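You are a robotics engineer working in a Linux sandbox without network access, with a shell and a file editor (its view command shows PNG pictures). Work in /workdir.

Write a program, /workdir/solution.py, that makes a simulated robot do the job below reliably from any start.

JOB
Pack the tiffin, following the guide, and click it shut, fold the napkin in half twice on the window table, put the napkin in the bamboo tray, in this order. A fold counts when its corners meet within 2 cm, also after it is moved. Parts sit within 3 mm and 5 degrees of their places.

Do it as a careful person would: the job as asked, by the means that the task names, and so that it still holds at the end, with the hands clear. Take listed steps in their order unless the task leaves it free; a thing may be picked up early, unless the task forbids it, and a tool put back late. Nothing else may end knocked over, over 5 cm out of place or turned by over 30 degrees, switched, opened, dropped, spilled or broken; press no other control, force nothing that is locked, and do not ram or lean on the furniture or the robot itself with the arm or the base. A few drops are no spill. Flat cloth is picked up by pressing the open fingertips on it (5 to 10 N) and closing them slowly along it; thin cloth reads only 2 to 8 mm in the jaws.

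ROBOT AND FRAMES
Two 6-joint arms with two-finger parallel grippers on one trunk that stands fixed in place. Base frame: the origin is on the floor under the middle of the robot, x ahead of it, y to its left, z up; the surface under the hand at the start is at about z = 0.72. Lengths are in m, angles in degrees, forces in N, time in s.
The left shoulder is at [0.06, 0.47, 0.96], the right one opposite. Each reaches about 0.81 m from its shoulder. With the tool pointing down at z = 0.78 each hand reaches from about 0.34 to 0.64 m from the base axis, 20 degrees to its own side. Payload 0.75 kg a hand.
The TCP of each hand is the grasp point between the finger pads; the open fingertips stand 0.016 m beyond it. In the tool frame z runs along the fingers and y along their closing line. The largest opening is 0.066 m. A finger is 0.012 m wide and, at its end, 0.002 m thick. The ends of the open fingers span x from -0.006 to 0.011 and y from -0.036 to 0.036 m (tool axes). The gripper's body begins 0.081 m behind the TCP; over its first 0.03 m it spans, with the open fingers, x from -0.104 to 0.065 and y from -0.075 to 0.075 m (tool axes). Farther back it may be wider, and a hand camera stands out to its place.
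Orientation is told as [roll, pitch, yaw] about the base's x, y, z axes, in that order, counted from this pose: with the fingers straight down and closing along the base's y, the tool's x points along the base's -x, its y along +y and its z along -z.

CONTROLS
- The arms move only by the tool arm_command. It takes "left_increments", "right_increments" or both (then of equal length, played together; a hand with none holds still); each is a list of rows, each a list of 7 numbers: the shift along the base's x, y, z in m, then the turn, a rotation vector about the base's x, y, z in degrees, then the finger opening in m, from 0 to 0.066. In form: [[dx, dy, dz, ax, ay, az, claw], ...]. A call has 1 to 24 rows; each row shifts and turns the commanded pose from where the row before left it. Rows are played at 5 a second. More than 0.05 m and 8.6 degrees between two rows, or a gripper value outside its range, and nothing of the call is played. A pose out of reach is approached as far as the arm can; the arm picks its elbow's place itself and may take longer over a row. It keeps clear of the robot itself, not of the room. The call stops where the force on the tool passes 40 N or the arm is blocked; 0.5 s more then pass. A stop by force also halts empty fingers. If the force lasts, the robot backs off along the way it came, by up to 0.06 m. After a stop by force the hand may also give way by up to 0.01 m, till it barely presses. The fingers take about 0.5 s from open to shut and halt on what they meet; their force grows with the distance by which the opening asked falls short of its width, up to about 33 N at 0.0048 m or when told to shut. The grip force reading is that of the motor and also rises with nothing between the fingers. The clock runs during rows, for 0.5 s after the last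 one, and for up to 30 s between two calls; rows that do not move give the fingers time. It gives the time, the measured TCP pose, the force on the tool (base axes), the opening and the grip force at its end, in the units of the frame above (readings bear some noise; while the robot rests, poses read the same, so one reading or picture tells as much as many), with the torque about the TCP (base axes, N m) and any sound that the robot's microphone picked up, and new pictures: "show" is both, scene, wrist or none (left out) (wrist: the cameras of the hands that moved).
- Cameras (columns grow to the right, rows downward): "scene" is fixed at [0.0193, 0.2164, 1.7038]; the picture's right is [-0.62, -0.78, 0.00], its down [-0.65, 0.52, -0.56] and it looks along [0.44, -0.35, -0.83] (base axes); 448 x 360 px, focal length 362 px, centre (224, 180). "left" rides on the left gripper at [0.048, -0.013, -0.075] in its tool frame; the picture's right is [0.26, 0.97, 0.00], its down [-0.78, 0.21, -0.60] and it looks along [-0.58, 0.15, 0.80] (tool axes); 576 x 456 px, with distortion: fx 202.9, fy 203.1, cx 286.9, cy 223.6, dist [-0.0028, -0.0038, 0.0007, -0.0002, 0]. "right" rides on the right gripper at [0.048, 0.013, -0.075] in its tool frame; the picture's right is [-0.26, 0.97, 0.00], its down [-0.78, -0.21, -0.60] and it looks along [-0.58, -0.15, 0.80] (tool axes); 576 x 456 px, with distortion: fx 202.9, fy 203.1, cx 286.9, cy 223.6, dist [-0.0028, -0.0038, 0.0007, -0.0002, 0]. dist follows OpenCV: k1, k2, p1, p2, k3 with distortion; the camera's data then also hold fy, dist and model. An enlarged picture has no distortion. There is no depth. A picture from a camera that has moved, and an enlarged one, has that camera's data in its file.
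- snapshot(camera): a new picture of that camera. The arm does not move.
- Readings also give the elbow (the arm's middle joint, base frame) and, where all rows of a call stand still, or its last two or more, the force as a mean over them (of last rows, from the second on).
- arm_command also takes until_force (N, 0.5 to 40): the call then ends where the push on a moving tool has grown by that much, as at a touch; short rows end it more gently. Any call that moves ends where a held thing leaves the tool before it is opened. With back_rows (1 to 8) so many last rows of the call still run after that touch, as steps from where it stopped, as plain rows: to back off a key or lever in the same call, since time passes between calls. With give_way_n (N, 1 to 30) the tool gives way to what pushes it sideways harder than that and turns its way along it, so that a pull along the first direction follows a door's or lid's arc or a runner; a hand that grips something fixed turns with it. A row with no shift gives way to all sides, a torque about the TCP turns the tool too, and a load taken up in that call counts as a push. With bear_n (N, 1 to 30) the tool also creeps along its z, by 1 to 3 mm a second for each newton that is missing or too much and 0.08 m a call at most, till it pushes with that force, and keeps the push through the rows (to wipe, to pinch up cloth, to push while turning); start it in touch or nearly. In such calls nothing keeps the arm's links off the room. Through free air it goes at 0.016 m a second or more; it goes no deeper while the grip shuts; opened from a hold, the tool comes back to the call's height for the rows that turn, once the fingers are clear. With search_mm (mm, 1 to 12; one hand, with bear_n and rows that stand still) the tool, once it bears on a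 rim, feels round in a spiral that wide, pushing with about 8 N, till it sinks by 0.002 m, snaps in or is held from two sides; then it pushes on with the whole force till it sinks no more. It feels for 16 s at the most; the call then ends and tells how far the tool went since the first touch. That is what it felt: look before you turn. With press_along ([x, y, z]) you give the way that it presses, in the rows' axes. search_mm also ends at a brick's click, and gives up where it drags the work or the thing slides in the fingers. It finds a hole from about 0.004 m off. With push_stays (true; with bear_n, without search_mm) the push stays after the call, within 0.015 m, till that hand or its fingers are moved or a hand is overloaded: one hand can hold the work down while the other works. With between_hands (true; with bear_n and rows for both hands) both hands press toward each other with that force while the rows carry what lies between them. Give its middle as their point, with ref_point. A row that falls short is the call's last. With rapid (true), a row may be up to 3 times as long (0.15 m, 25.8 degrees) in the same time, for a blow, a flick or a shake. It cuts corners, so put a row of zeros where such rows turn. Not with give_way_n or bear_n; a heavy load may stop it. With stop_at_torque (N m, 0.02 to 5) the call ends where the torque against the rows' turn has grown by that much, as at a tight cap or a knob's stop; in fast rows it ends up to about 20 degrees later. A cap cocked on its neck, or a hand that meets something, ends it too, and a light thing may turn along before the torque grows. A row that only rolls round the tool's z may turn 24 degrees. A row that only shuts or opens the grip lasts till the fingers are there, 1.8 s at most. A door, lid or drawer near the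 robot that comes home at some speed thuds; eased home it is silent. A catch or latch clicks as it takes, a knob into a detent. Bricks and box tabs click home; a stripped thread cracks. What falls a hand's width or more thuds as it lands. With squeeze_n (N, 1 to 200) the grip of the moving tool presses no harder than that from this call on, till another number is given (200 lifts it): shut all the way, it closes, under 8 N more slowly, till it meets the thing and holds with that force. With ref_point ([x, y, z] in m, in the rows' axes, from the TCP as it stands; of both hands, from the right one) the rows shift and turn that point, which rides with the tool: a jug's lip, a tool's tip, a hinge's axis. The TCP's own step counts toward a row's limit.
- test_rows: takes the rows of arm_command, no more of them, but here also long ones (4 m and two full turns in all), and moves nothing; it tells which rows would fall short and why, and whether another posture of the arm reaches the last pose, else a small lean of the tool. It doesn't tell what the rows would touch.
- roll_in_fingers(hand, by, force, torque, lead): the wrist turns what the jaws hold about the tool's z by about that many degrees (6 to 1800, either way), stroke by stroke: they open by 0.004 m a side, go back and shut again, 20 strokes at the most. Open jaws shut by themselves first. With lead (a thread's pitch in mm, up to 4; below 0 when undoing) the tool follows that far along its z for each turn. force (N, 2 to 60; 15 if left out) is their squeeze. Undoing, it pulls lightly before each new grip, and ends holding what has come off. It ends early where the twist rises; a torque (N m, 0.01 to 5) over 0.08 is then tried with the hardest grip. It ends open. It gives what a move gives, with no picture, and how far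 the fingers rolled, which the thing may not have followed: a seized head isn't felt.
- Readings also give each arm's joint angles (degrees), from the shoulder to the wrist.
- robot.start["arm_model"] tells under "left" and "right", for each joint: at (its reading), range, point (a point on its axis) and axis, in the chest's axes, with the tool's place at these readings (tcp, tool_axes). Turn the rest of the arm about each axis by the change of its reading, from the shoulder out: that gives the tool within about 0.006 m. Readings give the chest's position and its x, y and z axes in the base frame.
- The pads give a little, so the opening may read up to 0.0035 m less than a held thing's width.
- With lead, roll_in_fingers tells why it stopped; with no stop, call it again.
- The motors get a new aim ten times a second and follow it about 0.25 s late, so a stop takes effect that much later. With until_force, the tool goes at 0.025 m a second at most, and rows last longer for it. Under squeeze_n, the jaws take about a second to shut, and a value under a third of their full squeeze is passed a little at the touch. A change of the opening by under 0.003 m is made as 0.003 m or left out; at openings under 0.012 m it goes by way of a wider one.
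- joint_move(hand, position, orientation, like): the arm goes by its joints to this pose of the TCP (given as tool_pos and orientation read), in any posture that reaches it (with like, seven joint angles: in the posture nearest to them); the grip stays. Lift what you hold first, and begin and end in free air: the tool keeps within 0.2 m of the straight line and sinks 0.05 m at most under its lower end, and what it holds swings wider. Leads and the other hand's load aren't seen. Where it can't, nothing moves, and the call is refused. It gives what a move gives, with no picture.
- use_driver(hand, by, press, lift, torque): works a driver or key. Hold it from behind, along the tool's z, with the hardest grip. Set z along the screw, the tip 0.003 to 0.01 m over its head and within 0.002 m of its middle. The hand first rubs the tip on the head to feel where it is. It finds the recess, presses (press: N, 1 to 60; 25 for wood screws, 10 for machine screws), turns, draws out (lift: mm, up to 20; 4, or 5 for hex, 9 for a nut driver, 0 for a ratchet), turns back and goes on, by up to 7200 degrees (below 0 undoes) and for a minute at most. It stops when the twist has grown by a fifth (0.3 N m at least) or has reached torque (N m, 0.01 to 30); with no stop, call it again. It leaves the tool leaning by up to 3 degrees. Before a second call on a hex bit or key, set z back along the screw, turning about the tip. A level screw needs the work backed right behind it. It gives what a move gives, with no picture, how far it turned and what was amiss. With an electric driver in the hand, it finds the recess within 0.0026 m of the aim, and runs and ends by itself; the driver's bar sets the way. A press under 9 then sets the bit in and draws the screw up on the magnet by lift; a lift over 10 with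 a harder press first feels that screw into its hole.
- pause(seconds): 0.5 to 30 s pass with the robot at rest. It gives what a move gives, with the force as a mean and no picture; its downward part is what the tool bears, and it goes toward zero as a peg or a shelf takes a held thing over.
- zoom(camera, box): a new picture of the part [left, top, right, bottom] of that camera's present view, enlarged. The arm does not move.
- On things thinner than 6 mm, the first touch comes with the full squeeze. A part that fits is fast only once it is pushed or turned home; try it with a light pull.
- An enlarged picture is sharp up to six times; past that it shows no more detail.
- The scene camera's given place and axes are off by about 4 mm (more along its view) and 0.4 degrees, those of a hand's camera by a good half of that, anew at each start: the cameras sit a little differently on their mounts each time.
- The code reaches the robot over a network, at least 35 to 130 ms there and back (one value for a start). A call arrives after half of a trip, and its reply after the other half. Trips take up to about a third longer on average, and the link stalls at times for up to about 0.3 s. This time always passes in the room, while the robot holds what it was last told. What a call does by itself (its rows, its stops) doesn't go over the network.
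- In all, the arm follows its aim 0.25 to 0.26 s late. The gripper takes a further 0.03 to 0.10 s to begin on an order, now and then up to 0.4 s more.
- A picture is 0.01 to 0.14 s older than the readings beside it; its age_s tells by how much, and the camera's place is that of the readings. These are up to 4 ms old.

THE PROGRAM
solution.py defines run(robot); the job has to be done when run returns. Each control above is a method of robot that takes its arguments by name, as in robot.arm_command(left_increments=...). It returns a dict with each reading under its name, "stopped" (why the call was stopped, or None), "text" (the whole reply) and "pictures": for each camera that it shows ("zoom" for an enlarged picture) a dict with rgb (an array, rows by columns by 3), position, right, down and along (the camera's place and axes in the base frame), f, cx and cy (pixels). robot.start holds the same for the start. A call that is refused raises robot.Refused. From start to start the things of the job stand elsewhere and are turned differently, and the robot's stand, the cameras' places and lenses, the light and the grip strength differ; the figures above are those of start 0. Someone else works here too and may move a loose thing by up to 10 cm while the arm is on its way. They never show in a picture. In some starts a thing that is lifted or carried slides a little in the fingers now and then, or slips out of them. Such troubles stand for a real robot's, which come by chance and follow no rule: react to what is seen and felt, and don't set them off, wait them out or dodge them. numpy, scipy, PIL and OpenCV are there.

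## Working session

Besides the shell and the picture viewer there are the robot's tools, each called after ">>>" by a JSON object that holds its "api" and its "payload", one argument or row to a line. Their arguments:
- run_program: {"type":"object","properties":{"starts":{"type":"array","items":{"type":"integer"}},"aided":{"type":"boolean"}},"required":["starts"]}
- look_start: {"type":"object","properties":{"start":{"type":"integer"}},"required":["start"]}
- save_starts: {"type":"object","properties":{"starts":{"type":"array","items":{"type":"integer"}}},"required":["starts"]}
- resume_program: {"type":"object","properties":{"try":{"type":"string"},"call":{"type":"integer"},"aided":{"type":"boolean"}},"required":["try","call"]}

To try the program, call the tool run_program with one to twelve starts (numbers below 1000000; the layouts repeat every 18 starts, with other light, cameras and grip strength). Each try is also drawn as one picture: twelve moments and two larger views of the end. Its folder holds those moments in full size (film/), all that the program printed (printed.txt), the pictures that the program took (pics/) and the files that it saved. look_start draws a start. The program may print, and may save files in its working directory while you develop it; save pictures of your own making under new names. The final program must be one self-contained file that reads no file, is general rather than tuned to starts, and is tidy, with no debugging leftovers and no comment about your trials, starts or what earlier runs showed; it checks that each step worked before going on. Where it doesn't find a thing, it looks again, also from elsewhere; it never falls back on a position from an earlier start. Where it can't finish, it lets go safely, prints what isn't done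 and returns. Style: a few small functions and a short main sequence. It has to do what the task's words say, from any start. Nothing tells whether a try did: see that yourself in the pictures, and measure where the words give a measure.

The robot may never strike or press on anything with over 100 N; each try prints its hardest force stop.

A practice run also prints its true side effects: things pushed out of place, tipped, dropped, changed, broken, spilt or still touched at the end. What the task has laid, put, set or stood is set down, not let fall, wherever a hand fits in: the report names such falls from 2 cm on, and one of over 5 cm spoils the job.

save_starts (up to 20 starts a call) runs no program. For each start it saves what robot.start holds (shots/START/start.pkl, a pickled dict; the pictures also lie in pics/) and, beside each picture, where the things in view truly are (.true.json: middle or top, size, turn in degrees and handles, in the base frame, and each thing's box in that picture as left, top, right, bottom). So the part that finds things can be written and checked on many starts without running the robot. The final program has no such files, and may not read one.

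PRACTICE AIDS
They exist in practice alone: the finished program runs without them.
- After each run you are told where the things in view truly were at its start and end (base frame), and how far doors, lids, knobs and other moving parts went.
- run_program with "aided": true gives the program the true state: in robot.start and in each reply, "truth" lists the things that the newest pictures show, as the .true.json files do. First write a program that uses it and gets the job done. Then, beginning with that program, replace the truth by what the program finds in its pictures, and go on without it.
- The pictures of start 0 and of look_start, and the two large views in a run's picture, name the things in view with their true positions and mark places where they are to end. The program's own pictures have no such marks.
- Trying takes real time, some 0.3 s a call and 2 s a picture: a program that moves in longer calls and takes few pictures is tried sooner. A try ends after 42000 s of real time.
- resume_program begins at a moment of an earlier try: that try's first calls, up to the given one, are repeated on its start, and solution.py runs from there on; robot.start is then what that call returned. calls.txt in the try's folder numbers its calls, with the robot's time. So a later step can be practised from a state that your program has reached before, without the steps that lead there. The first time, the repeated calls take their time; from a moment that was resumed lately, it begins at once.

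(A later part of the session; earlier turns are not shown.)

View /workdir/a.png

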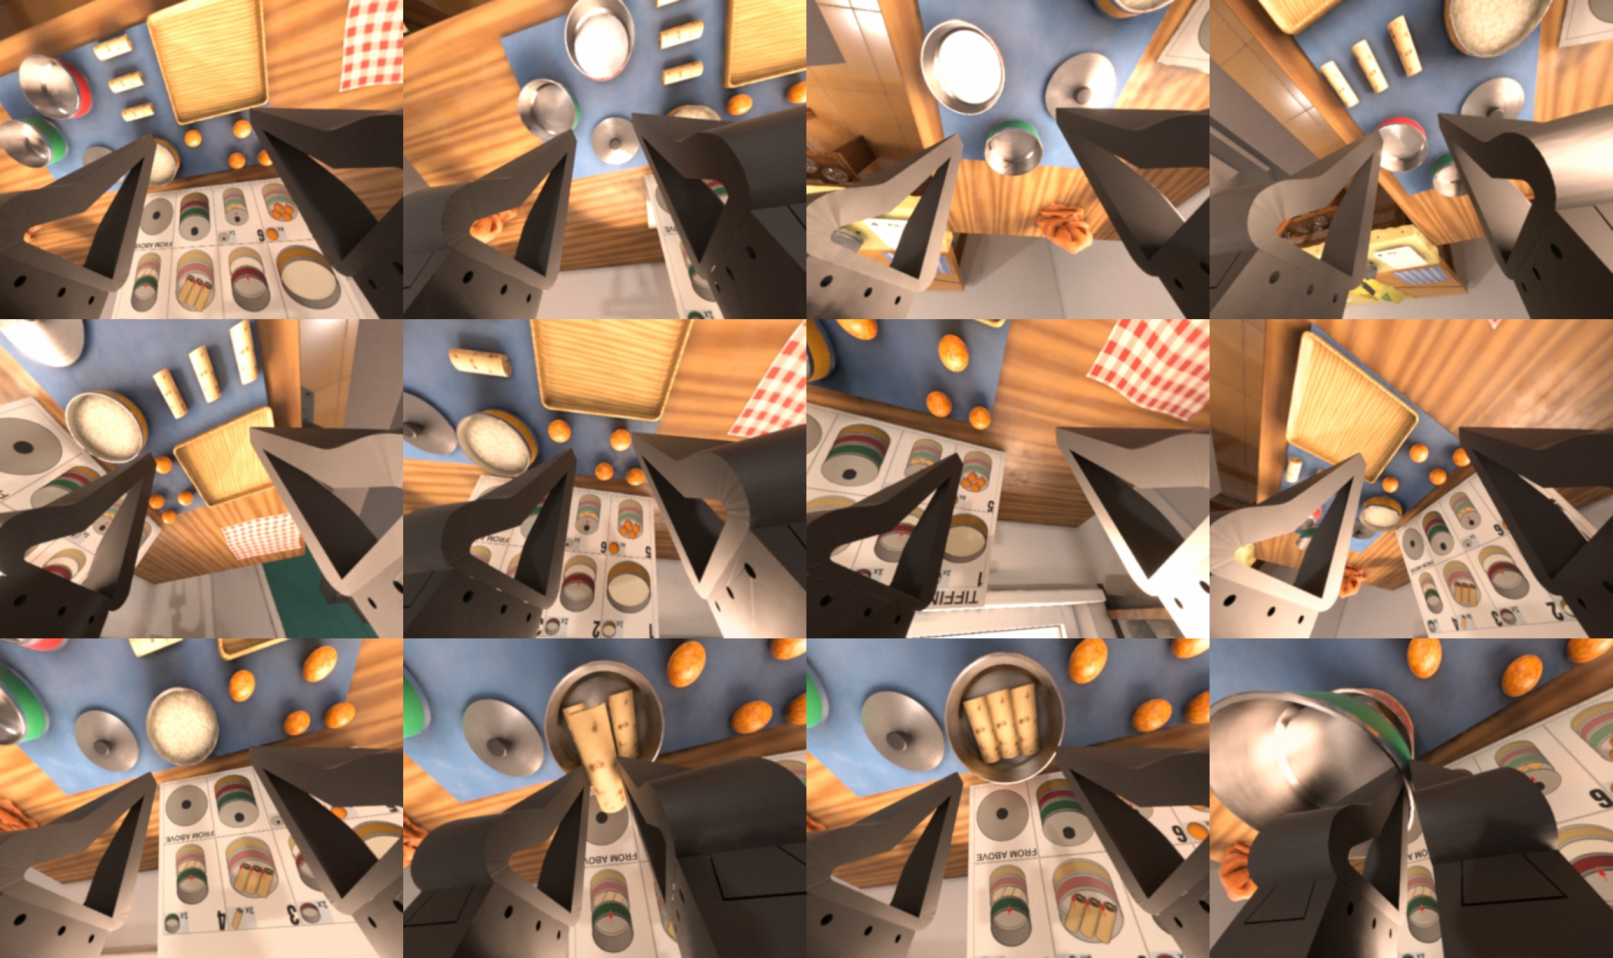

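```bash
cd /workdir; cat src/70_napkin.py src/90_main.py; ls src; wc src/*
```

```text
# ---------------------------------------------------------------- the napkin

NAPKIN, CHECKS = 0.26, 0.028                   # its side, and the period of its pattern
TABLE_EDGE = 0.22                              # from the board's middle to the table's near edge
PRESS = dict(bear_n=9, press_along=[0, 0, -1])
LIGHT_PRESS = dict(PRESS, bear_n=4)

# The first fold: the opening for the pinch, where the crease is laid, from which way, and the path (way, height, lean).
RIDGE, FIRST_END, FIRST_WAY = 0.035, np.array([0.372, 0.018, TABLE_Z]), np.radians(-160)
BRUSH = ((-0.185, 0.145, 0.25), (-0.18, 0.13, 0.25), (-0.1, 0.105, 0.25), (-0.06, 0.085, 0.25), (-0.02, 0.055, 0.2), (0, 0.014, 0.15))

# The second fold: its way, the hands' leans from each other, and the path that lifts the hem (backward, height, lean).
SECOND_WAY, APART = np.radians(-60), (-0.33, 0.56)
LIFT = ((0, 0.04, 0.1), (0.045, 0.1, 0.4), (0.083, 0.156, 0.7), (0.115, 0.125, 0.7), (0.107, 0.1, 0.6), (0.08, 0.07, 0.25))
STUB, INSET, SPAN = 0.021, 0.013, 0.067        # the left fingertips: from the hem, from the open edge, from the right ones
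DESCENT = ((0, 0.07, 0.25, 0.24), (0.013, 0.038, 0.31, 0.24), (0.017, 0.007, 0.36, 0.14))   # inward, height, lean, lag

# The path that draws the napkin into the tray (from its middle, height, lean).
INTO_TRAY = ((-0.16, 0.18, 0), (-0.15, 0.127, 0), (-0.1, 0.087, 0.1), (-0.06, 0.057, 0.2), (-0.02, 0.037, 0.3),
             (0.025, 0.012, 0.4), (0.04, 0.009, 0.7))

# The rectangle round the napkin. Once folded, its axes point away from the open corner, the first one near these bearings.
Box = namedtuple("Box", "middle sides angle axes")
BEARINGS = (0.0, FIRST_WAY, np.radians(148))


class Cloth:
    """Where some views show the napkin, on a plan round a point."""

    def __init__(self, views, centre, half=0.16, z=TABLE_Z + 0.002):
        self.plan = Plan(centre[:2], half, 0.001)
        votes = sum(self.vote(view, z) for view in views)
        mask = cv2.morphologyEx(np.uint8(votes > 0), cv2.MORPH_OPEN, disc(2))
        _, patches, sizes, _ = cv2.connectedComponentsWithStats(cv2.morphologyEx(mask, cv2.MORPH_CLOSE, disc(4)))
        self.mask = (patches > 0) & (sizes[patches, cv2.CC_STAT_AREA] > 1000)
        self.points = self.plan.xy[self.mask]
        if not len(self.points):
            raise Mishap("the napkin is not in sight")
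        rim = self.mask & (cv2.dilate(np.uint8((votes < 0) & ~self.mask), disc(1)) > 0)
        slope = np.stack(np.gradient(cv2.GaussianBlur(np.float32(self.mask), (0, 0), 3)), -1)
        self.rim, self.outward = self.plan.xy[rim], -unit(slope[rim] + 1e-9)

    def vote(self, view, z):
        """Above 0 for cloth (red checks, and what is not as yellow as wood beside them), below 0 for none."""
        rgb, seen = self.plan.lay(view, view.rgb, z)
        red, green, blue = np.moveaxis(rgb, 2, 0)
        total = rgb.sum(2) + 20
        seen = (seen > 0.5) & (total > 0.3 * np.percentile(total, 95))
        yellow = (green - blue) / total
        checks = cv2.erode(np.uint8(seen & ((red - 2 * green + blue) / total > 0.1)), disc(2))
        if checks.sum() < 50:
            return -1.0 * seen
        near = cv2.dilate(checks, disc(26)) > 0
        pale = np.median(yellow[seen & (cv2.morphologyEx(checks, cv2.MORPH_CLOSE, disc(14)) > 0)])
        wood = np.float32(seen & (yellow > pale + 0.025))
        around = cv2.blur(yellow * wood, (61, 61)) / (cv2.blur(wood, (61, 61)) + 1e-6)
        cloth = near & (yellow < pale + np.maximum(0.025, 0.5 * (around - pale)))
        return seen * np.where(cloth | (checks > 0), 1.0, -0.9)

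    def recentre(self, box):
        """A box's middle, moved so that its sides lie on the edges in sight."""
        middle = box.middle
        for axis, half in zip(box.axes, box.sides / 2):
            facing, along = self.outward @ axis[:2], (self.rim - middle[:2]) @ axis[:2]
            shifts = [np.median(along[sign * facing > 0.9]) - sign * half for sign in (1, -1) if (sign * facing > 0.9).sum() > 25]
            if shifts:                                                # where the checks fade in the glare, an edge is false
                middle = middle + axis * (np.mean(shifts) if np.ptp(shifts) < 0.015 else min(shifts, key=abs))
        return middle

    def box(self, near):
        """The rectangle that fits it, with its first axis near a bearing."""
        angle = near + wrap(np.angle(((self.outward @ [1, 1j]) ** 4).sum()) / 4 - near, np.pi / 2)
        axes = turn(angle * UP).T[:2]
        along = self.points @ axes[:, :2].T
        low, high = np.percentile(along, [5, 95], axis=0)
        return Box(at((low + high) / 2 @ axes, TABLE_Z), (high - low) / 0.9, angle, axes)


def redness(view, point, ahead, steps, across):
    """How red the table looks, and whether it is seen, on a grid of steps ahead of a point and across."""
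    grid = at(point, TABLE_Z + 0.001) + steps[:, None, None] * ahead + across[:, None] * np.cross(UP, ahead)
    pixels = view.project(grid)
    rgb = sample(view.rgb, pixels)
    return rgb @ [1, -2, 1] / (rgb.sum(2) + 20), sample(view.free, pixels) > 0.5


def stripes(view, point, ahead, span):
    """How far a point lies past the beginning of a red stripe, judged from the checks within a span of it."""
    steps, across = np.arange(-span, span, 0.001), np.arange(-0.03, 0.03, 0.001)
    red, seen = redness(view, point, ahead, steps, across)
    phases = 2 * np.pi / CHECKS * np.stack(np.meshgrid(steps, across, indexing="ij"), -1)[seen]
    waves = np.linalg.lstsq(np.c_[np.sin(phases), np.cos(phases), np.ones(len(phases))], red[seen], rcond=None)[0]
    return np.arctan2(waves[2], waves[0]) * CHECKS / (2 * np.pi)


def hem(view, point, outward):
    """How far outward of a point the checks end."""
    steps, across = np.arange(-0.045, 0.045, 0.001), np.arange(-0.021, 0.021, 0.001)
    red, seen = redness(view, point, outward, steps, across)
    red, count = np.minimum(red, 0.12), seen.sum(1, keepdims=True) + 1e-6
    pattern = (np.abs(red - (red * seen).sum(1, keepdims=True) / count) * seen / count).sum(1)
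    clear = count[:, 0] > 26
    last = np.cumsum(clear * np.clip(pattern - 0.018, -0.005, 0.008)).argmax()
    if not 5 < last < len(steps) - 4 or not clear[last - 2:last + 4].all():
        raise Mishap("the napkin's edge is not in sight")
    return steps[last]


def weave(view, point, way):
    """The bearing, near a guess, along which the checks run round a point."""
    steps, ways = np.arange(-0.036, 0.0361, 0.002), way + np.radians(np.arange(-20, 20.1, 0.5))
    red, seen = redness(view, point, heading(0), steps, steps)
    places, red = np.stack(np.meshgrid(steps, steps, indexing="ij"), -1)[seen], np.minimum(red[seen], 0.12)
    strength = sum(np.abs((red - red.mean()) @ np.exp(2j * np.pi / CHECKS * places @ [np.cos(ways + a), np.sin(ways + a)])) for a in (0, np.pi / 2))
    return ways[strength.argmax()]


def find_corner(view, corner, way, end):
    """An open corner near a guess, at the far (1) or near (-1) end of the doubled napkin; and the way that this lies."""
    for _ in range(2):
        way = weave(view, corner - 0.04 * (end * heading(way) + heading(way + np.pi / 2)), way)
        outwards = end * heading(way), heading(way + np.pi / 2)
        for outward, other in (outwards, outwards[::-1]):
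            corner = corner + outward * hem(view, corner - 0.026 * other, outward)
    return corner, way


@cache
def table_edge(arm):
    """A point of the table's free left edge, and its bearing: a line that two views show at the same place."""
    plan, slants, arm.opening = Plan((0.45, 0.32), (0.12, 0.08), 0.001), np.radians(np.arange(-4, 4.1, 0.5)), OPEN
    for x in (0.38, 0.43):
        scores = []
        for y, z in ((0.2, 0.93), (0.28, 0.9)):
            arm.move(*arm.reaching(np.array([x, y, z]), hand_pose(0)))
            view = look(arm)
            layers, seen = plan.lay(view, view.layers, TABLE_Z)
            step = np.minimum(np.linalg.norm(np.gradient(layers, axis=1), axis=2), 0.1) * cv2.erode(seen, disc(2))
            i, j = np.indices(step.shape)
            scores.append([map_coordinates(step, [i, j + slant * (i - len(i) // 2)], order=1).mean(0) for slant in slants])
        score = np.min(scores, 0)
        k, j = np.unravel_index(score.argmax(), score.shape)
        DEBUG("table", plan.xy[len(i) // 2, j], slants[k], score.max() / np.median(score))
        if score.max() > 4 * np.median(score):
            return at(plan.xy[len(i) // 2, j], TABLE_Z), slants[k]
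    raise Trouble("the table's edge is not to be found")


def folds(box):
    """How often the napkin is folded, by its size; None if it lies in no such shape."""
    for count, sides in enumerate(((1, 1), (0.5, 1), (0.5, 0.5))):
        if np.abs(box.sides - NAPKIN * np.array(sides)).max() < 0.03:
            return count


def survey(arm, guess):
    """The napkin's box from two views of one hand, taken over it; and the first view."""
    arm.opening = OPEN
    for elsewhere in ([0.4, -0.05], [0.4, 0.2], [0.55, 0.1], [0.3, 0.05], [0.45, 0.1]):
        views = []
        for yaw in (0.0, -np.pi / 2):
            spot = arm.shoulder + limited(at(guess - 0.03 * heading(yaw) - arm.shoulder, 0), 0.56)
            arm.move(*arm.reaching(at(spot, TABLE_Z + 0.22), hand_pose(yaw)))
            views.append(look(arm))
        centre, guess = guess, at(elsewhere, TABLE_Z)
        with suppress(Mishap):
            cloth = Cloth(views, centre, 0.33)
            box = cloth.box(BEARINGS[folds(cloth.box(FIRST_WAY)) or 0])
            DEBUG("survey", box)
            if gap(box.middle, centre) < 0.08:
                return box, views[0]
            guess = box.middle
    raise Trouble("the napkin is not to be found")


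def hover(poses, box, red):
    """Bring the hands over their poses, and correct these by the edges and the stripes seen from there."""
    for arm, (pos, rot) in poses.items():
        arm.move(*arm.reaching(pos + rot @ TIP + 0.18 * UP, rot))
    settle({arm: arm.reaching(pos + rot @ TIP + 0.09 * UP, rot) for arm, (pos, rot) in poses.items()}, 0.01)
    better = {}
    for arm, (pos, rot) in poses.items():
        view = look(arm)
        shift = Cloth([view], arm.tip, 0.19).recentre(box) - box.middle
        DEBUG("hover", {arm: shift})
        if np.linalg.norm(shift) > 0.025:
            raise Mishap("the napkin has moved")
        better[arm] = pos + shift - red * stripes(view, pos + shift + rot @ TIP, red, 0.042), rot
    return better


def lift_off(arms, height):
    """Take the push off pressing hands and raise them straight up."""
    goals = {arm: arm.pos + height * UP for arm in arms}
    play({arm: [[*0.004 * unit(at(arm.pos - arm.shoulder, 0)) + 0.012 * UP, 0, 0, 0, arm.opening]] for arm in arms})
    for _ in range(16):
        if low := [arm for arm in arms if arm.pos[2] < goals[arm][2] - 0.0015]:
            play({arm: [[*at(0.5 * (goals[arm] - arm.pos), max(0.003, height / 2)), 0, 0, 0, arm.opening]] for arm in low})


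def rock(slopes, push):
    """Turn pressed hands about their fingertips till the lines between these have such slopes; give the slopes and heights."""
    rows = {}
    for arm, slope in slopes.items():
        spin = (slope - arm.rot[2, 1]) * np.cross(arm.rot[:, 1], UP)
        rows[arm] = [[*np.cross(arm.rot @ TIP, spin), *np.degrees(spin), arm.opening]] + [[0] * 6 + [arm.opening]] * 2
    play(rows, **push)
    return np.array([(arm.rot[2, 1], arm.tip[2]) for arm in slopes]).T


def even_out(arms, push, tilt):
    """Rock pressed hands to feel where they stand lowest, on both fingertips, and leave them so or tilted from there."""
    (up, first), (down, second) = [rock(dict.fromkeys(arms, slope), push) for slope in (0.055, -0.055)]
    level = np.clip((up + down) / 2 - (first - second) / [arm.opening + 0.004 for arm in arms], -0.04, 0.04) + tilt
    for _ in range(3):
        if np.abs(rock(dict(zip(arms, level)), push)[0] - level).max() < 0.005:
            break
    DEBUG("level", arms, level)


def press_on(poses, push=PRESS, tilt=0.0):
    """Set the open fingertips on the cloth at these poses and, unless tilt is None, level them."""
    creep = {arm: 0.004 * unit(at(pos - arm.shoulder, 0)) for arm, (pos, _) in poses.items()}
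    for height in (0.03, 0.014):
        settle({arm: (pos - creep[arm] + height * UP, rot) for arm, (pos, rot) in poses.items()}, height / 8)
    play({arm: [[*-creep[arm] / 9, 0, 0, 0, arm.opening]] * 9 for arm in poses}, **push)
    if tilt is not None:
        even_out(poses, push, tilt)


def press_astride(poses, red):
    """Press the fingertips on, evenly on both sides of a middle line where a red stripe begins."""
    for tolerance in (0.003, 0.0035, 0.004, CHECKS):
        press_on(poses)
        misses = {arm: stripes(look(arm), arm.tip, red, 0.042) for arm in poses}
        DEBUG("pressed", misses)
        poses = {arm: (pos - 0.7 * misses[arm] * red, rot) for arm, (pos, rot) in poses.items() if abs(misses[arm]) > tolerance}
        if not poses:
            return
        lift_off(poses, 0.016)


def stroke(openings):
    """Move each hand's pressed fingertips through its openings."""
    play({arm: [[0] * 6 + [width] for width in widths] for arm, widths in openings.items()}, **PRESS)
    for arm, widths in openings.items():
        arm.opening = widths[-1]


def pinch_layer(arms):
    """With the fingertips pressed on, pinch up a single layer."""
    stroke({arm: [*np.arange(arm.opening - 0.004, 0.0105, -0.004), 0, 0, 0] for arm in arms})
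    for _ in range(3):
        if halted := [arm for arm in arms if arm.width > 0.004]:
            DEBUG("shut", arms, [])
            stroke({arm: (0.026, 0.026, 0, 0, 0) for arm in halted})
    DEBUG("shut", arms, [])


def good_ridge(arm, red):
    """Whether a pinch has taken up as much cloth as it should."""
    view = look(arm)
    behind, ahead = (wrap(stripes(view, arm.tip + side * 0.04 * red, red, 0.021) - side * 0.056, CHECKS) for side in (-1, 1))
    DEBUG("gathered", arm, behind, ahead, 0)
    return arm.width > 0.0008 and abs(ahead - behind) < 0.007


def carry(holds, ahead, places, step=0.02):
    """Take what the hands hold through places: each a point for its middle, a turn and a backward lean. Give the last poses.

    holds gives each hand's fingertips and orientation for the middle at the origin and no turn. The hands
    lean, also for their reach, about the held crease, which lies across the bearing `ahead`.
    """
    ways = {arm: [] for arm in holds}
    for point, spin, lean in places:
        for arm, (tip, rot) in holds.items():
            tip, toward = point + turn(spin * UP) @ tip, ahead + spin
            rot = leaning(-lean, toward) @ turn(spin * UP) @ rot
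            ways[arm].append(arm.reaching(tip, rot, toward + np.pi * (heading(toward) @ (tip - arm.shoulder) < 0)))
    sweep(ways, step)
    return {arm: way[-1] for arm, way in ways.items()}


def drape(poses, ahead, end, toward):
    """Lift pinched cloth till it hangs, turn its side `ahead` toward a bearing, brush it along and lay it flat up to `end`."""
< truncated lines 288-336 >
... """Pinch both ends of the middle line, let the halves hang together, and draw them toward the robot."""
    poses, left.opening, right.opening = line_ends(left, right, box), RIDGE, RIDGE
    aims = hover(poses, box, red)
    for _ in range(3):
        press_astride(aims, red)
        pinch_layer(aims)
        aims = {arm: aim for arm, aim in aims.items() if not good_ridge(arm, red)}
        if not aims:
            return drape(poses, box.angle + np.pi, FIRST_END, FIRST_WAY)
        stroke(dict.fromkeys(aims, np.arange(0.012, 0.05, 0.006)))
        lift_off(aims, 0.016)
        for arm in aims:
            arm.grip(RIDGE)
    raise Mishap("the napkin is not in the fingers")


def beside(corner, way, ahead, inward):
    """A point of the doubled napkin: ahead of an open corner along the way that it lies, and inward from its open edge."""
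    return at(corner + ahead * heading(way) - inward * heading(way + np.pi / 2), TABLE_Z)


def overhang(arm, box, near, length):
    """Slide the napkin till its left end stands out so far past the table's edge; give its open corner and its way."""
    edge, slant = table_edge(arm)
    out, way = heading(slant + np.pi / 2), slant - np.radians(87)
    goal = edge + (max(near + 0.15, 0.41) - edge[0]) * heading(slant) + length * out
    corner, lies = box.middle - box.sides / 2 @ box.axes, wrap(box.angle + np.pi / 2)
    for slack, droop in ((-0.002, 0.004), (0.004, 0.007), (0.006, 0.009)):
        spot = beside(corner, lies, 0.045, 0.055)
        shift = beside(goal, way, 0.045, 0.055) - spot
        slide_napkin(arm, tip_pose(spot, hand_pose(lies + np.pi)), shift + slack * np.sign(shift @ out) * out, way - lies)
        arm.move(*tip_pose(goal + 0.075 * UP, hand_pose(slant)))
        corner, lies = find_corner(look(arm), goal, way, -1)
        DEBUG("slid", corner - goal)
        if -droop < (miss := (corner - goal) @ out) < 0.008:          # an end that droops looks shorter than it is
            return corner + max(0, -0.002 - miss) * out, way
    raise Mishap("the napkin does not slide to the table's edge")


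def pinch_faces(arm, spot, way):
    """Take all layers that overhang the table by their faces, with the fingertips at spot, and stand the hand up over the table."""
    def pose(ahead, height, lean=1.45):
        return tip_pose(spot + ahead * heading(way) + height * UP, hand_pose(way + np.pi / 2, lean, way))

    arm.opening = 0.06
    arm.move(*pose(-0.06, 0.07))
    arm.move(*pose(-0.05, 0), within=0.002)
    for ahead in (0, -0.004, -0.008):
        arm.move(*pose(ahead, 0.001), step=0.008, within=0.0015)
        arm.grip(0.012, 6, squeeze_n=200)
        arm.grip(0.0)
        arm.grip(0.0)
        DEBUG("face", arm)
        if 0.0005 < arm.width < 0.01:                                 # what is thicker is the table
            return sweep({arm: [pose(ahead + 0.015 * share, 0.005, 1.45 - 1.15 * share) for share in (0, 0.5, 1)]}, 0.01)
        arm.grip(OPEN, 3)
    arm.move(*pose(-0.05, 0))
    raise Mishap("the napkin's corner is not in the fingers")


def draw_back(left, right, corner, way, goal):
    """Press on the far end and draw the napkin back on to the table, the held corner following."""
    right.opening = 0.04
    pos, rot = right.reaching(beside(corner, way, 0.23, 0.075), hand_pose(way + np.radians(150)))
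    right.move(*right.reaching(pos + 0.12 * UP, rot))
    press_on({right: (pos, rot)}, LIGHT_PRESS)
    ends = {right: (beside(goal, SECOND_WAY, 0.23, 0.075), hand_pose(np.pi / 2, 0.1, np.pi / 2)),
            left: (beside(goal, SECOND_WAY, STUB, INSET), hand_pose(SECOND_WAY + np.pi / 2, 0.25, SECOND_WAY))}
    starts = {arm: (arm.tip, arm.rot) for arm in ends}
    for share in (0.25, 0.5, 0.75, 1, 1):
        rows = {}
        for arm, (tip, rot) in starts.items():
            pos, rot = tip_pose(tip + share * (ends[arm][0] - tip), turn(share * turn_between(rot, ends[arm][1])) @ rot)
            rows[arm] = [[*at(pos - arm.pos, 0) / 6, *np.degrees(turn_between(arm.rot, rot)) / 6, arm.opening]] * 6
        play(rows, **LIGHT_PRESS)
    lift_off([right], 0.016)
    lift_off([left], 0.006)
    right.move(*right.reaching(right.tip + 0.07 * UP, right.rot))


def pinch_edge(arm, rot, edge, inward, depth):
    """Stand an edge up in the jaws: one fingertip holds the cloth this deep inside while the other scoops; tell whether it is held."""
    arm.opening = 0.034
    press_on({arm: tip_pose(edge + (depth - arm.opening / 2) * inward, rot)}, tilt=0.025 * rot[:, 1] @ inward)
    widths = [*np.arange(0.03, 0.0105, -0.004), 0, 0]
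    play({arm: [[*0.0025 * inward, 0, 0, 0, width] for width in widths] + [[0] * 7] * 2}, **PRESS)
    arm.opening = 0.0
    lift_off([arm], 0.01)
    DEBUG("raised", arm)
    return 0.0005 < arm.width < 0.003 or arm.width > 0.006            # between these, the edge has doubled over


def pinch_hem(arm, rot, spot, way):
    """Pinch the hem near this point, found by sight."""
    ahead = heading(way)
    for depth in (0.025, 0.029, 0.037):
        arm.opening = OPEN
        arm.move(*arm.reaching(spot + 0.035 * ahead + 0.06 * UP, rot))
        shift = hem(look(arm), beside(spot, way, 0, -0.014), -ahead)
        DEBUG("end", shift)
        if pinch_edge(arm, rot, spot - shift * ahead, ahead, depth):
            return
        arm.grip(0.03, 3)
        arm.move(arm.pos + 0.03 * UP)
    raise Mishap("the napkin's hem is not in the fingers")


def stretching(arm, tip, rot):
    """This pose, or the nearest one that an outstretched arm reaches: leant as far as the table allows, or else higher."""
    for point in tip + np.arange(0, 0.06, 0.004)[:, None] * UP:
        for lean in np.arange(0, 0.14 + 3 * (point[2] - TABLE_Z), 0.04):
            pose = tip_pose(point, leaning(lean, bearing(tip - arm.shoulder)) @ rot)
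            q = arm.posture(*pose, margin=0.06)
            if q is not None and q[2] > 0.7 - lean:
                return pose
    return tip_pose(tip, rot)


def hem_poses(left, right, tip, way, lean, lag=0.0):
    """Both hands' poses on the taut hem, the left fingertips at tip: leant apart, and backward as far as the reach allows.

    The right hand's pinch takes up more cloth. It stays behind by the angle `lag`, which keeps the open side taut.
    """
    rots = [leaning(-lean, way) @ hand_pose(way + np.pi / 2, side, way + np.pi / 2) for side in APART]
    return {left: left.reaching(tip, rots[0], way),
            right: stretching(right, tip - (SPAN + 0.01) * heading(way - lag + np.pi / 2) + 0.002 * UP, rots[1])}


def lay_over(left, right, way):
    """Lift the held hem, which draws the far end nearer, and lay it on that end; give that corner and the way."""
    start, back, way = left.tip, -heading(way - 0.15), way - 0.08
    poses = [hem_poses(left, right, at(start + length * back, TABLE_Z + height), way, lean) for length, height, lean in LIFT]
    sweep({arm: [both[arm] for both in poses] for arm in (left, right)}, 0.015)
    for inward, height, lean, lag in DESCENT:
        view = look(left)
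        points = Cloth([view], left.tip + 0.08 * heading(way), 0.1).points
        far = at(points[(points @ heading(way + np.pi / 4)[:2]).argmax()], TABLE_Z)
        way = weave(view, beside(far, way, -0.04, 0.04), way) if height > 0.01 else way
        DEBUG("far", far, way)
        spot = beside(far, way, -0.008 - height, inward)              # on this slope the flap neither pleats nor drags
        settle(hem_poses(left, right, spot + height * UP, way, lean, lag), 0.002 + height / 20)
    DEBUG("set", left, way)
    return far, way


def slip_out(arm, way, length=0.038):
    """Open a little and withdraw so far forward, so that the standing hem falls that way."""
    for arm.opening, share, rise in ((0.008, 0.18, 0.006), (0.02, 0.42, 0.01), (0.02, 0.4, 0.012)):
        sweep({arm: [arm.reaching(arm.tip + share * length * heading(way) + rise * UP, arm.rot, way)]}, 0.005)
    arm.move(arm.pos + 0.03 * UP, step=0.01)


def second_fold(left, right, box, near):
    """Take the doubled napkin's left end in both hands and lay it on the other end; give its middle."""
    corner, way = overhang(left, box, near, STUB + 0.004)
    pinch_faces(left, beside(corner, way, STUB, INSET), way)
    draw_back(left, right, corner, way, beside(np.array([max(near + 0.02, 0.295), 0.108, 0]), SECOND_WAY, 0, -NAPKIN / 2))
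    way, corner = SECOND_WAY, beside(left.tip, SECOND_WAY, -STUB, -INSET)
    DEBUG("back", corner, way)
    rots = [hand_pose(way + np.pi / 2, side, way + np.pi / 2) for side in APART]
    left.move(*tip_pose(at(left.tip, TABLE_Z + 0.01), rots[0]), step=0.01)
    pinch_hem(right, rots[1], beside(corner, way, 0, INSET + SPAN), way)
    far, way = lay_over(left, right, way)
    slip_out(right, way, 0.022)
    slip_out(left, way)
    DEBUG("up", left, way)
    right.move(*right.reaching(right.tip + 0.03 * UP + 0.08 * heading(way - 0.5), right.rot))
    DEBUG("folded", far, way)
    return beside(far, way, -NAPKIN / 4, NAPKIN / 4)


def hand_over(left, right):
    """Lift the napkin by the held corner and pass it to the right hand, which takes all four layers beside the left."""
    start, steps = left.tip, ([0, -0.01, 0.04], [-0.02, -0.05, 0.12], [-0.02, -0.08, 0.21])
    sweep({left: [left.reaching(start + step, left.rot) for step in steps]}, 0.015)
    left.move(*tip_pose(np.array([0.4, 0.0, 0.94]), hand_pose(-np.pi / 2, 0.75, -np.pi / 2)), step=0.02, within=0.004)
    (inward, _, down), rot = left.rot.T, left.rot @ turn([0, np.pi / 2, 0])
    right.opening = OPEN
    right.move(*tip_pose(left.tip + 0.013 * down - 0.08 * inward, rot), within=0.003)
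    DEBUG("see", "before", right)
    for depth, least in ((0, 0.0024), (0.01, 0.0005)):
        right.move(*tip_pose(left.tip + (0.013 + depth / 3) * down + depth * inward, rot), step=0.01, within=0.0015)
        right.grip(0.0, 6, squeeze_n=200)
        DEBUG("passed", right)
        if right.width > least:
            left.grip(0.014, 2)
            left.move(left.pos - 0.06 * down, step=0.01)
            return park(left)
        right.grip(0.04, 2)
    raise Mishap("the napkin is not in the right hand")


def put_napkin(bench, tray):
    """Draw the hanging napkin over the tray's right rim, lay it flat inside and let go."""
    arm = bench.arm

    def pose(along, height, lean):
        return tip_pose(at(tray.pos + along * heading(way) + 0.022 * heading(way + np.pi / 2), TRAY_FLOOR + height), hand_pose(way - np.pi / 2, -lean, way))

    way = np.pi / 2
    for _ in range(3):
        place = tray.pos
        arm.move(*pose(0, 0.19, 0), step=0.02)
        if bench.confirm(tray, look(arm)) and gap(place, tray.pos) < 0.03:
            break
    DEBUG("entry", tray)
    way = wrap(tray.yaw, np.pi / 2) + np.pi / 2
    sweep({arm: [pose(*place) for place in INTO_TRAY]}, 0.012)
    settle({arm: pose(*INTO_TRAY[-1])}, 0.003)
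    DEBUG("laid", way)
    slip_out(arm, way)
    arm.move(arm.pos + 0.07 * UP)
    DEBUG("stowed", way)


def start_over(left, right, mishap):
    print(f"napkin: {mishap}; trying again")
    DEBUG("mishap", mishap)
    retire(right)
    retire(left)


def fold_napkin(left, right, near):
    """Fold the napkin twice, going by how it is seen to lie; give its box."""
    box, view = survey(left, np.array([near + 0.2, 0.1, TABLE_Z]))
    for _ in range(8):
        guess = box.middle
        if folds(box) is None:
            raise Trouble("the napkin is crumpled")
        if folds(box) == 2:
            return box
        try:
            if folds(box) == 1:
                guess = second_fold(left, right, box, near)
            elif line_ends(left, right, box):
                first_fold(left, right, box, box.axes[0] * np.sign(CHECKS / 4 - abs(stripes(view, box.middle, box.axes[0], 0.1))))
                guess = FIRST_END - 0.06 * heading(FIRST_WAY)
            else:
                guess = np.array([max(0.39, near + 0.16), 0.08, TABLE_Z])
                shift = guess - box.middle
                slide_napkin(left, left.reaching(box.middle + 0.07 * unit(shift), hand_pose(wrap(bearing(shift), np.pi))), shift)
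        except Mishap as mishap:
            start_over(left, right, mishap)
        park(right)
        box, view = survey(left, guess)
    raise Trouble("the napkin does not let itself be folded")


def fetch_napkin(left, right, box, near):
    """Take the folded napkin by its four corners at the table's edge, and pass it to the right hand."""
    for _ in range(3):
        guess = box.middle
        try:
            corner, way = overhang(left, box, near, STUB + 0.007)
            guess = beside(corner, way, NAPKIN / 4, NAPKIN / 4)
            pinch_faces(left, beside(corner, way, STUB + 0.003, 0.027), way)
            return hand_over(left, right)
        except Mishap as mishap:
            start_over(left, right, mishap)
        box, _ = survey(left, guess)
        if folds(box) != 2:
            break
    raise Trouble("the folded napkin cannot be taken")


def stow_napkin(bench):
    """Lay the held napkin in the tray, and see that it lies folded and well inside."""
    arm, (tray,) = bench.arm, bench.all("tray")
    put_napkin(bench, tray)
    for _ in range(3):
        view = look_down(bench, tray.pos, TRAY_FLOOR + 0.17)
        bench.confirm(tray, view)
        box = Cloth([view], tray.pos, 0.11, TRAY_FLOOR + 0.004).box(tray.yaw)
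        shift = at(tray.pos - box.middle, 0)
        DEBUG("in tray", box, shift)
        if folds(box) != 2:
            break
        if np.abs(box.axes @ shift).max() < 0.025:
            return
        slide_napkin(arm, arm.reaching(at(box.middle + 0.03 * unit(shift), TRAY_FLOOR), arm.rot), shift)
    raise Trouble("the napkin does not lie folded in the tray")


# ---------------------------------------------------------------- the job

def run(robot):
    left, right = Arm(robot, "left"), Arm(robot, "right")
    undone = ["pack the tiffin", "fold the napkin twice", "put the napkin in the tray"]
    try:
        park(left)
        bench, views = take_stock(right)
        pack_tiffin(bench)
        undone.pop(0)
        calibrate_both(left, bench, views)
        near = bench.board[0] - TABLE_EDGE
        box = fold_napkin(left, right, near)
        undone.pop(0)
        fetch_napkin(left, right, box, near)
        stow_napkin(bench)
    except (Trouble, robot.Refused) as trouble:
        print(f"Not done: {'; '.join(undone)} ({trouble})")
    for arm in (left, right):
        retire(arm)
10_head.py
20_arm.py
30_view.py
40_calib.py
50_things.py
55_survey.py
60_tiffin.py
70_napkin.py
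90_main.py
   83   270  2162 src/10_head.py
  201  1202  9649 src/20_arm.py
  133   783  6609 src/30_view.py
  118   790  6403 src/40_calib.py
  224  1679 13275 src/50_things.py
   81   460  3755 src/55_survey.py
  426  2896 21734 src/60_tiffin.py
  616  4278 31213 src/70_napkin.py
   22    71   741 src/90_main.py
 1904 12429 95541 total
```

```bash
cd /workdir && ls runs/193_start228/pics/*.png | sed 's/.*\///' | sort -n | tail -45 | tr '\n' ' '; echo; ls runs/193_start231/pics/*.png | sed 's/.*\///' | sort -n | tail -45 | tr '\n' ' '; cat mkstate.py; cat mont.py
```

```text
404_right.png 407_right.png 428_right.png 430_right.png 433_right.png 440_right.png 444_right.png 464_right.png 468_right.png 471_right.png 491_right.png 496_right.png 498_right.png 513_right.png 515_right.png 530_right.png 538_right.png 541_right.png 545_left.png 547_left.png 549_left.png 551_left.png 553_left.png 558_left.png 560_left.png 564_left.png 565_right.png 574_left.png 575_right.png 577_left.png 578_right.png 593_left.png 595_left.png 597_left.png 600_left.png 620_left.png 662_right.png 687_left.png 692_left.png 694_left.png 711_left.png 713_left.png 733_left.png 762_right.png 776_right.png 
409_right.png 416_right.png 422_right.png 428_right.png 433_right.png 472_right.png 477_right.png 497_right.png 512_right.png 517_right.png 522_right.png 536_right.png 538_right.png 557_right.png 568_right.png 570_right.png 574_left.png 577_left.png 579_left.png 581_left.png 583_left.png 587_left.png 589_left.png 612_left.png 614_left.png 619_left.png 620_right.png 632_left.png 633_right.png 635_left.png 636_right.png 650_left.png 652_left.png 654_left.png 656_left.png 677_left.png 724_right.png 749_left.png 753_left.png 755_left.png 774_left.png 776_left.png 797_left.png 829_right.png 843_right.png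 from off import *
import off,sys
off.DEBUG=lambda *a:None
folder='runs/'+sys.argv[1]; B,V=final_bench(folder); R=B.arm
num=lambda f:int(f.split('/')[-1].split('_')[0])
Ls=sorted(map(num,glob.glob(folder+'/pics/*_left.json'))); Rs=sorted(map(num,glob.glob(folder+'/pics/*_right.json')))
k=sum(r<Ls[1] for r in Rs); _,V2=final_views(folder,slice(k-2,k),'right',R)
off.BOARD_VIEWS=TABLE_VIEWS['left']; src=open('off.py').read(); exec(src[src.index('def final_views'):src.index('def final_bench')].replace("0<k<7 and side=='right'","0<k<6"),off.__dict__)
L,V3=off.final_views(folder,slice(1,6),'left')
board=calibrate(V+V2+V3,B.board); print(board,np.degrees([R.offsets,L.offsets]).round(1))
s0=pickle.load(open('shots/%d/start.pkl'%(int(folder.split('start')[1])%18),'rb'))
T=json.load(open(glob.glob('shots/%d/pics/*scene.true.json'%(int(folder.split('start')[1])%18))[0])); T=T if isinstance(T,list) else [v for v in T.values() if isinstance(v,list)][0]
pickle.dump(dict(model=s0['arm_model'],T=T,board=board,R=(R.offsets,R.mount),L=(L.offsets,L.mount),log=[],opening=OPEN),open(folder+'/state.pkl','wb'))
_,V4=off.final_views(folder,slice(6,8),'left',L); near=board[0]-TABLE_EDGE; box=Cloth(V4,np.array([near+.2,.1,TABLE_Z]),.33).box(0); print(box.middle,box.sides,np.degrees(box.angle))
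pickle.dump(tuple(box),open(folder+'/box.pkl','wb'))
k=int(sys.argv[2]) if sys.argv[2:] else 11
_,V4=off.final_views(folder,slice(k,k+2),'left',L); box=Cloth(V4,FIRST_END-.06*heading(FIRST_WAY),.33).box(FIRST_WAY); print(box.middle,box.sides,np.degrees(box.angle))
pickle.dump(tuple(box),open(folder+'/box2.pkl','wb'))
import sys,glob
from PIL import Image, ImageDraw
def mont(fs,out='v/a.png',cols=3,w=448):
    ims=[Image.open(f).convert('RGB') if isinstance(f,str) else Image.fromarray(f) for f in fs]
    h=max(int(im.size[1]*w/im.size[0]) for im in ims)
    cols=min(cols,len(ims))
    W=Image.new('RGB',(w*cols,h*((len(ims)+cols-1)//cols)))
    for i,im in enumerate(ims):
        im=im.resize((w,int(im.size[1]*w/im.size[0])),Image.LANCZOS)
        if isinstance(fs[i],str): ImageDraw.Draw(im).text((3,3),fs[i].split('/')[-1],fill=(255,255,0))
        W.paste(im,((i%cols)*w,(i//cols)*h))
    W.save(out)
if __name__=='__main__':
    cols=int(sys.argv[1]); w=int(sys.argv[2])
    mont(sys.argv[3:],cols=cols,w=w)
```

```bash
cd /workdir && P=runs/193_start228/pics; python3 mont.py 4 400 $P/593_left.png $P/595_left.png $P/620_left.png $P/662_right.png $P/687_left.png $P/692_left.png $P/694_left.png $P/711_left.png $P/713_left.png $P/733_left.png $P/762_right.png $P/776_right.png
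```

```text
(no output)
```

View /workdir/v/a.png

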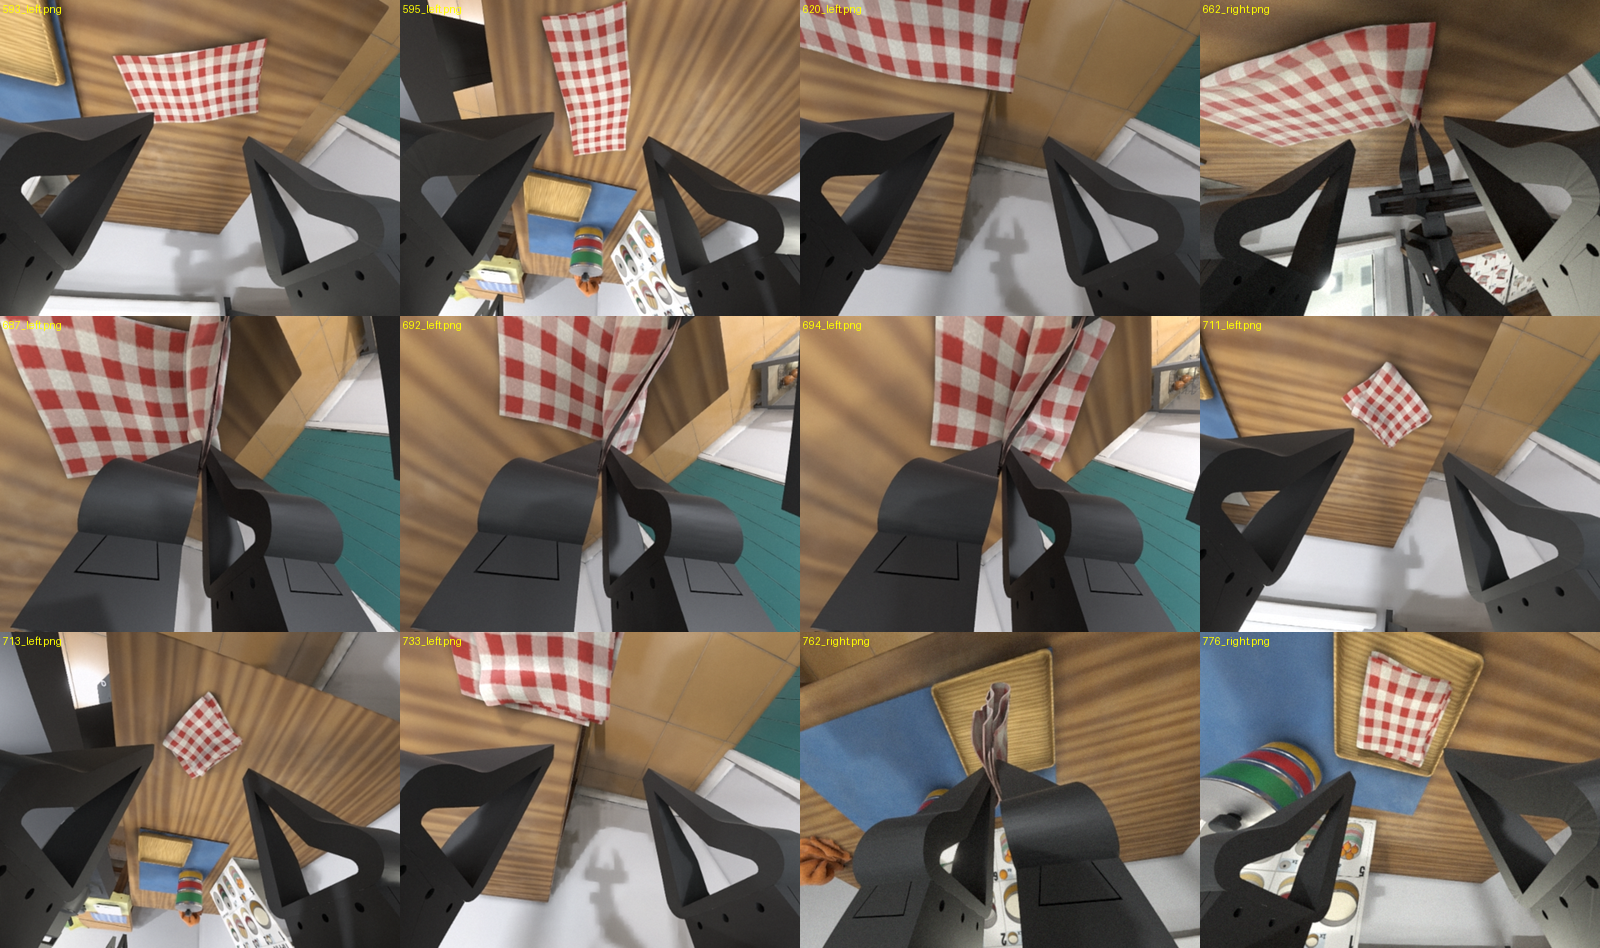

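```bash
cd /workdir && ./final.sh; cmp solution.py old/final_193.py && echo same
```

```text
0
1865 solution.py
same
```

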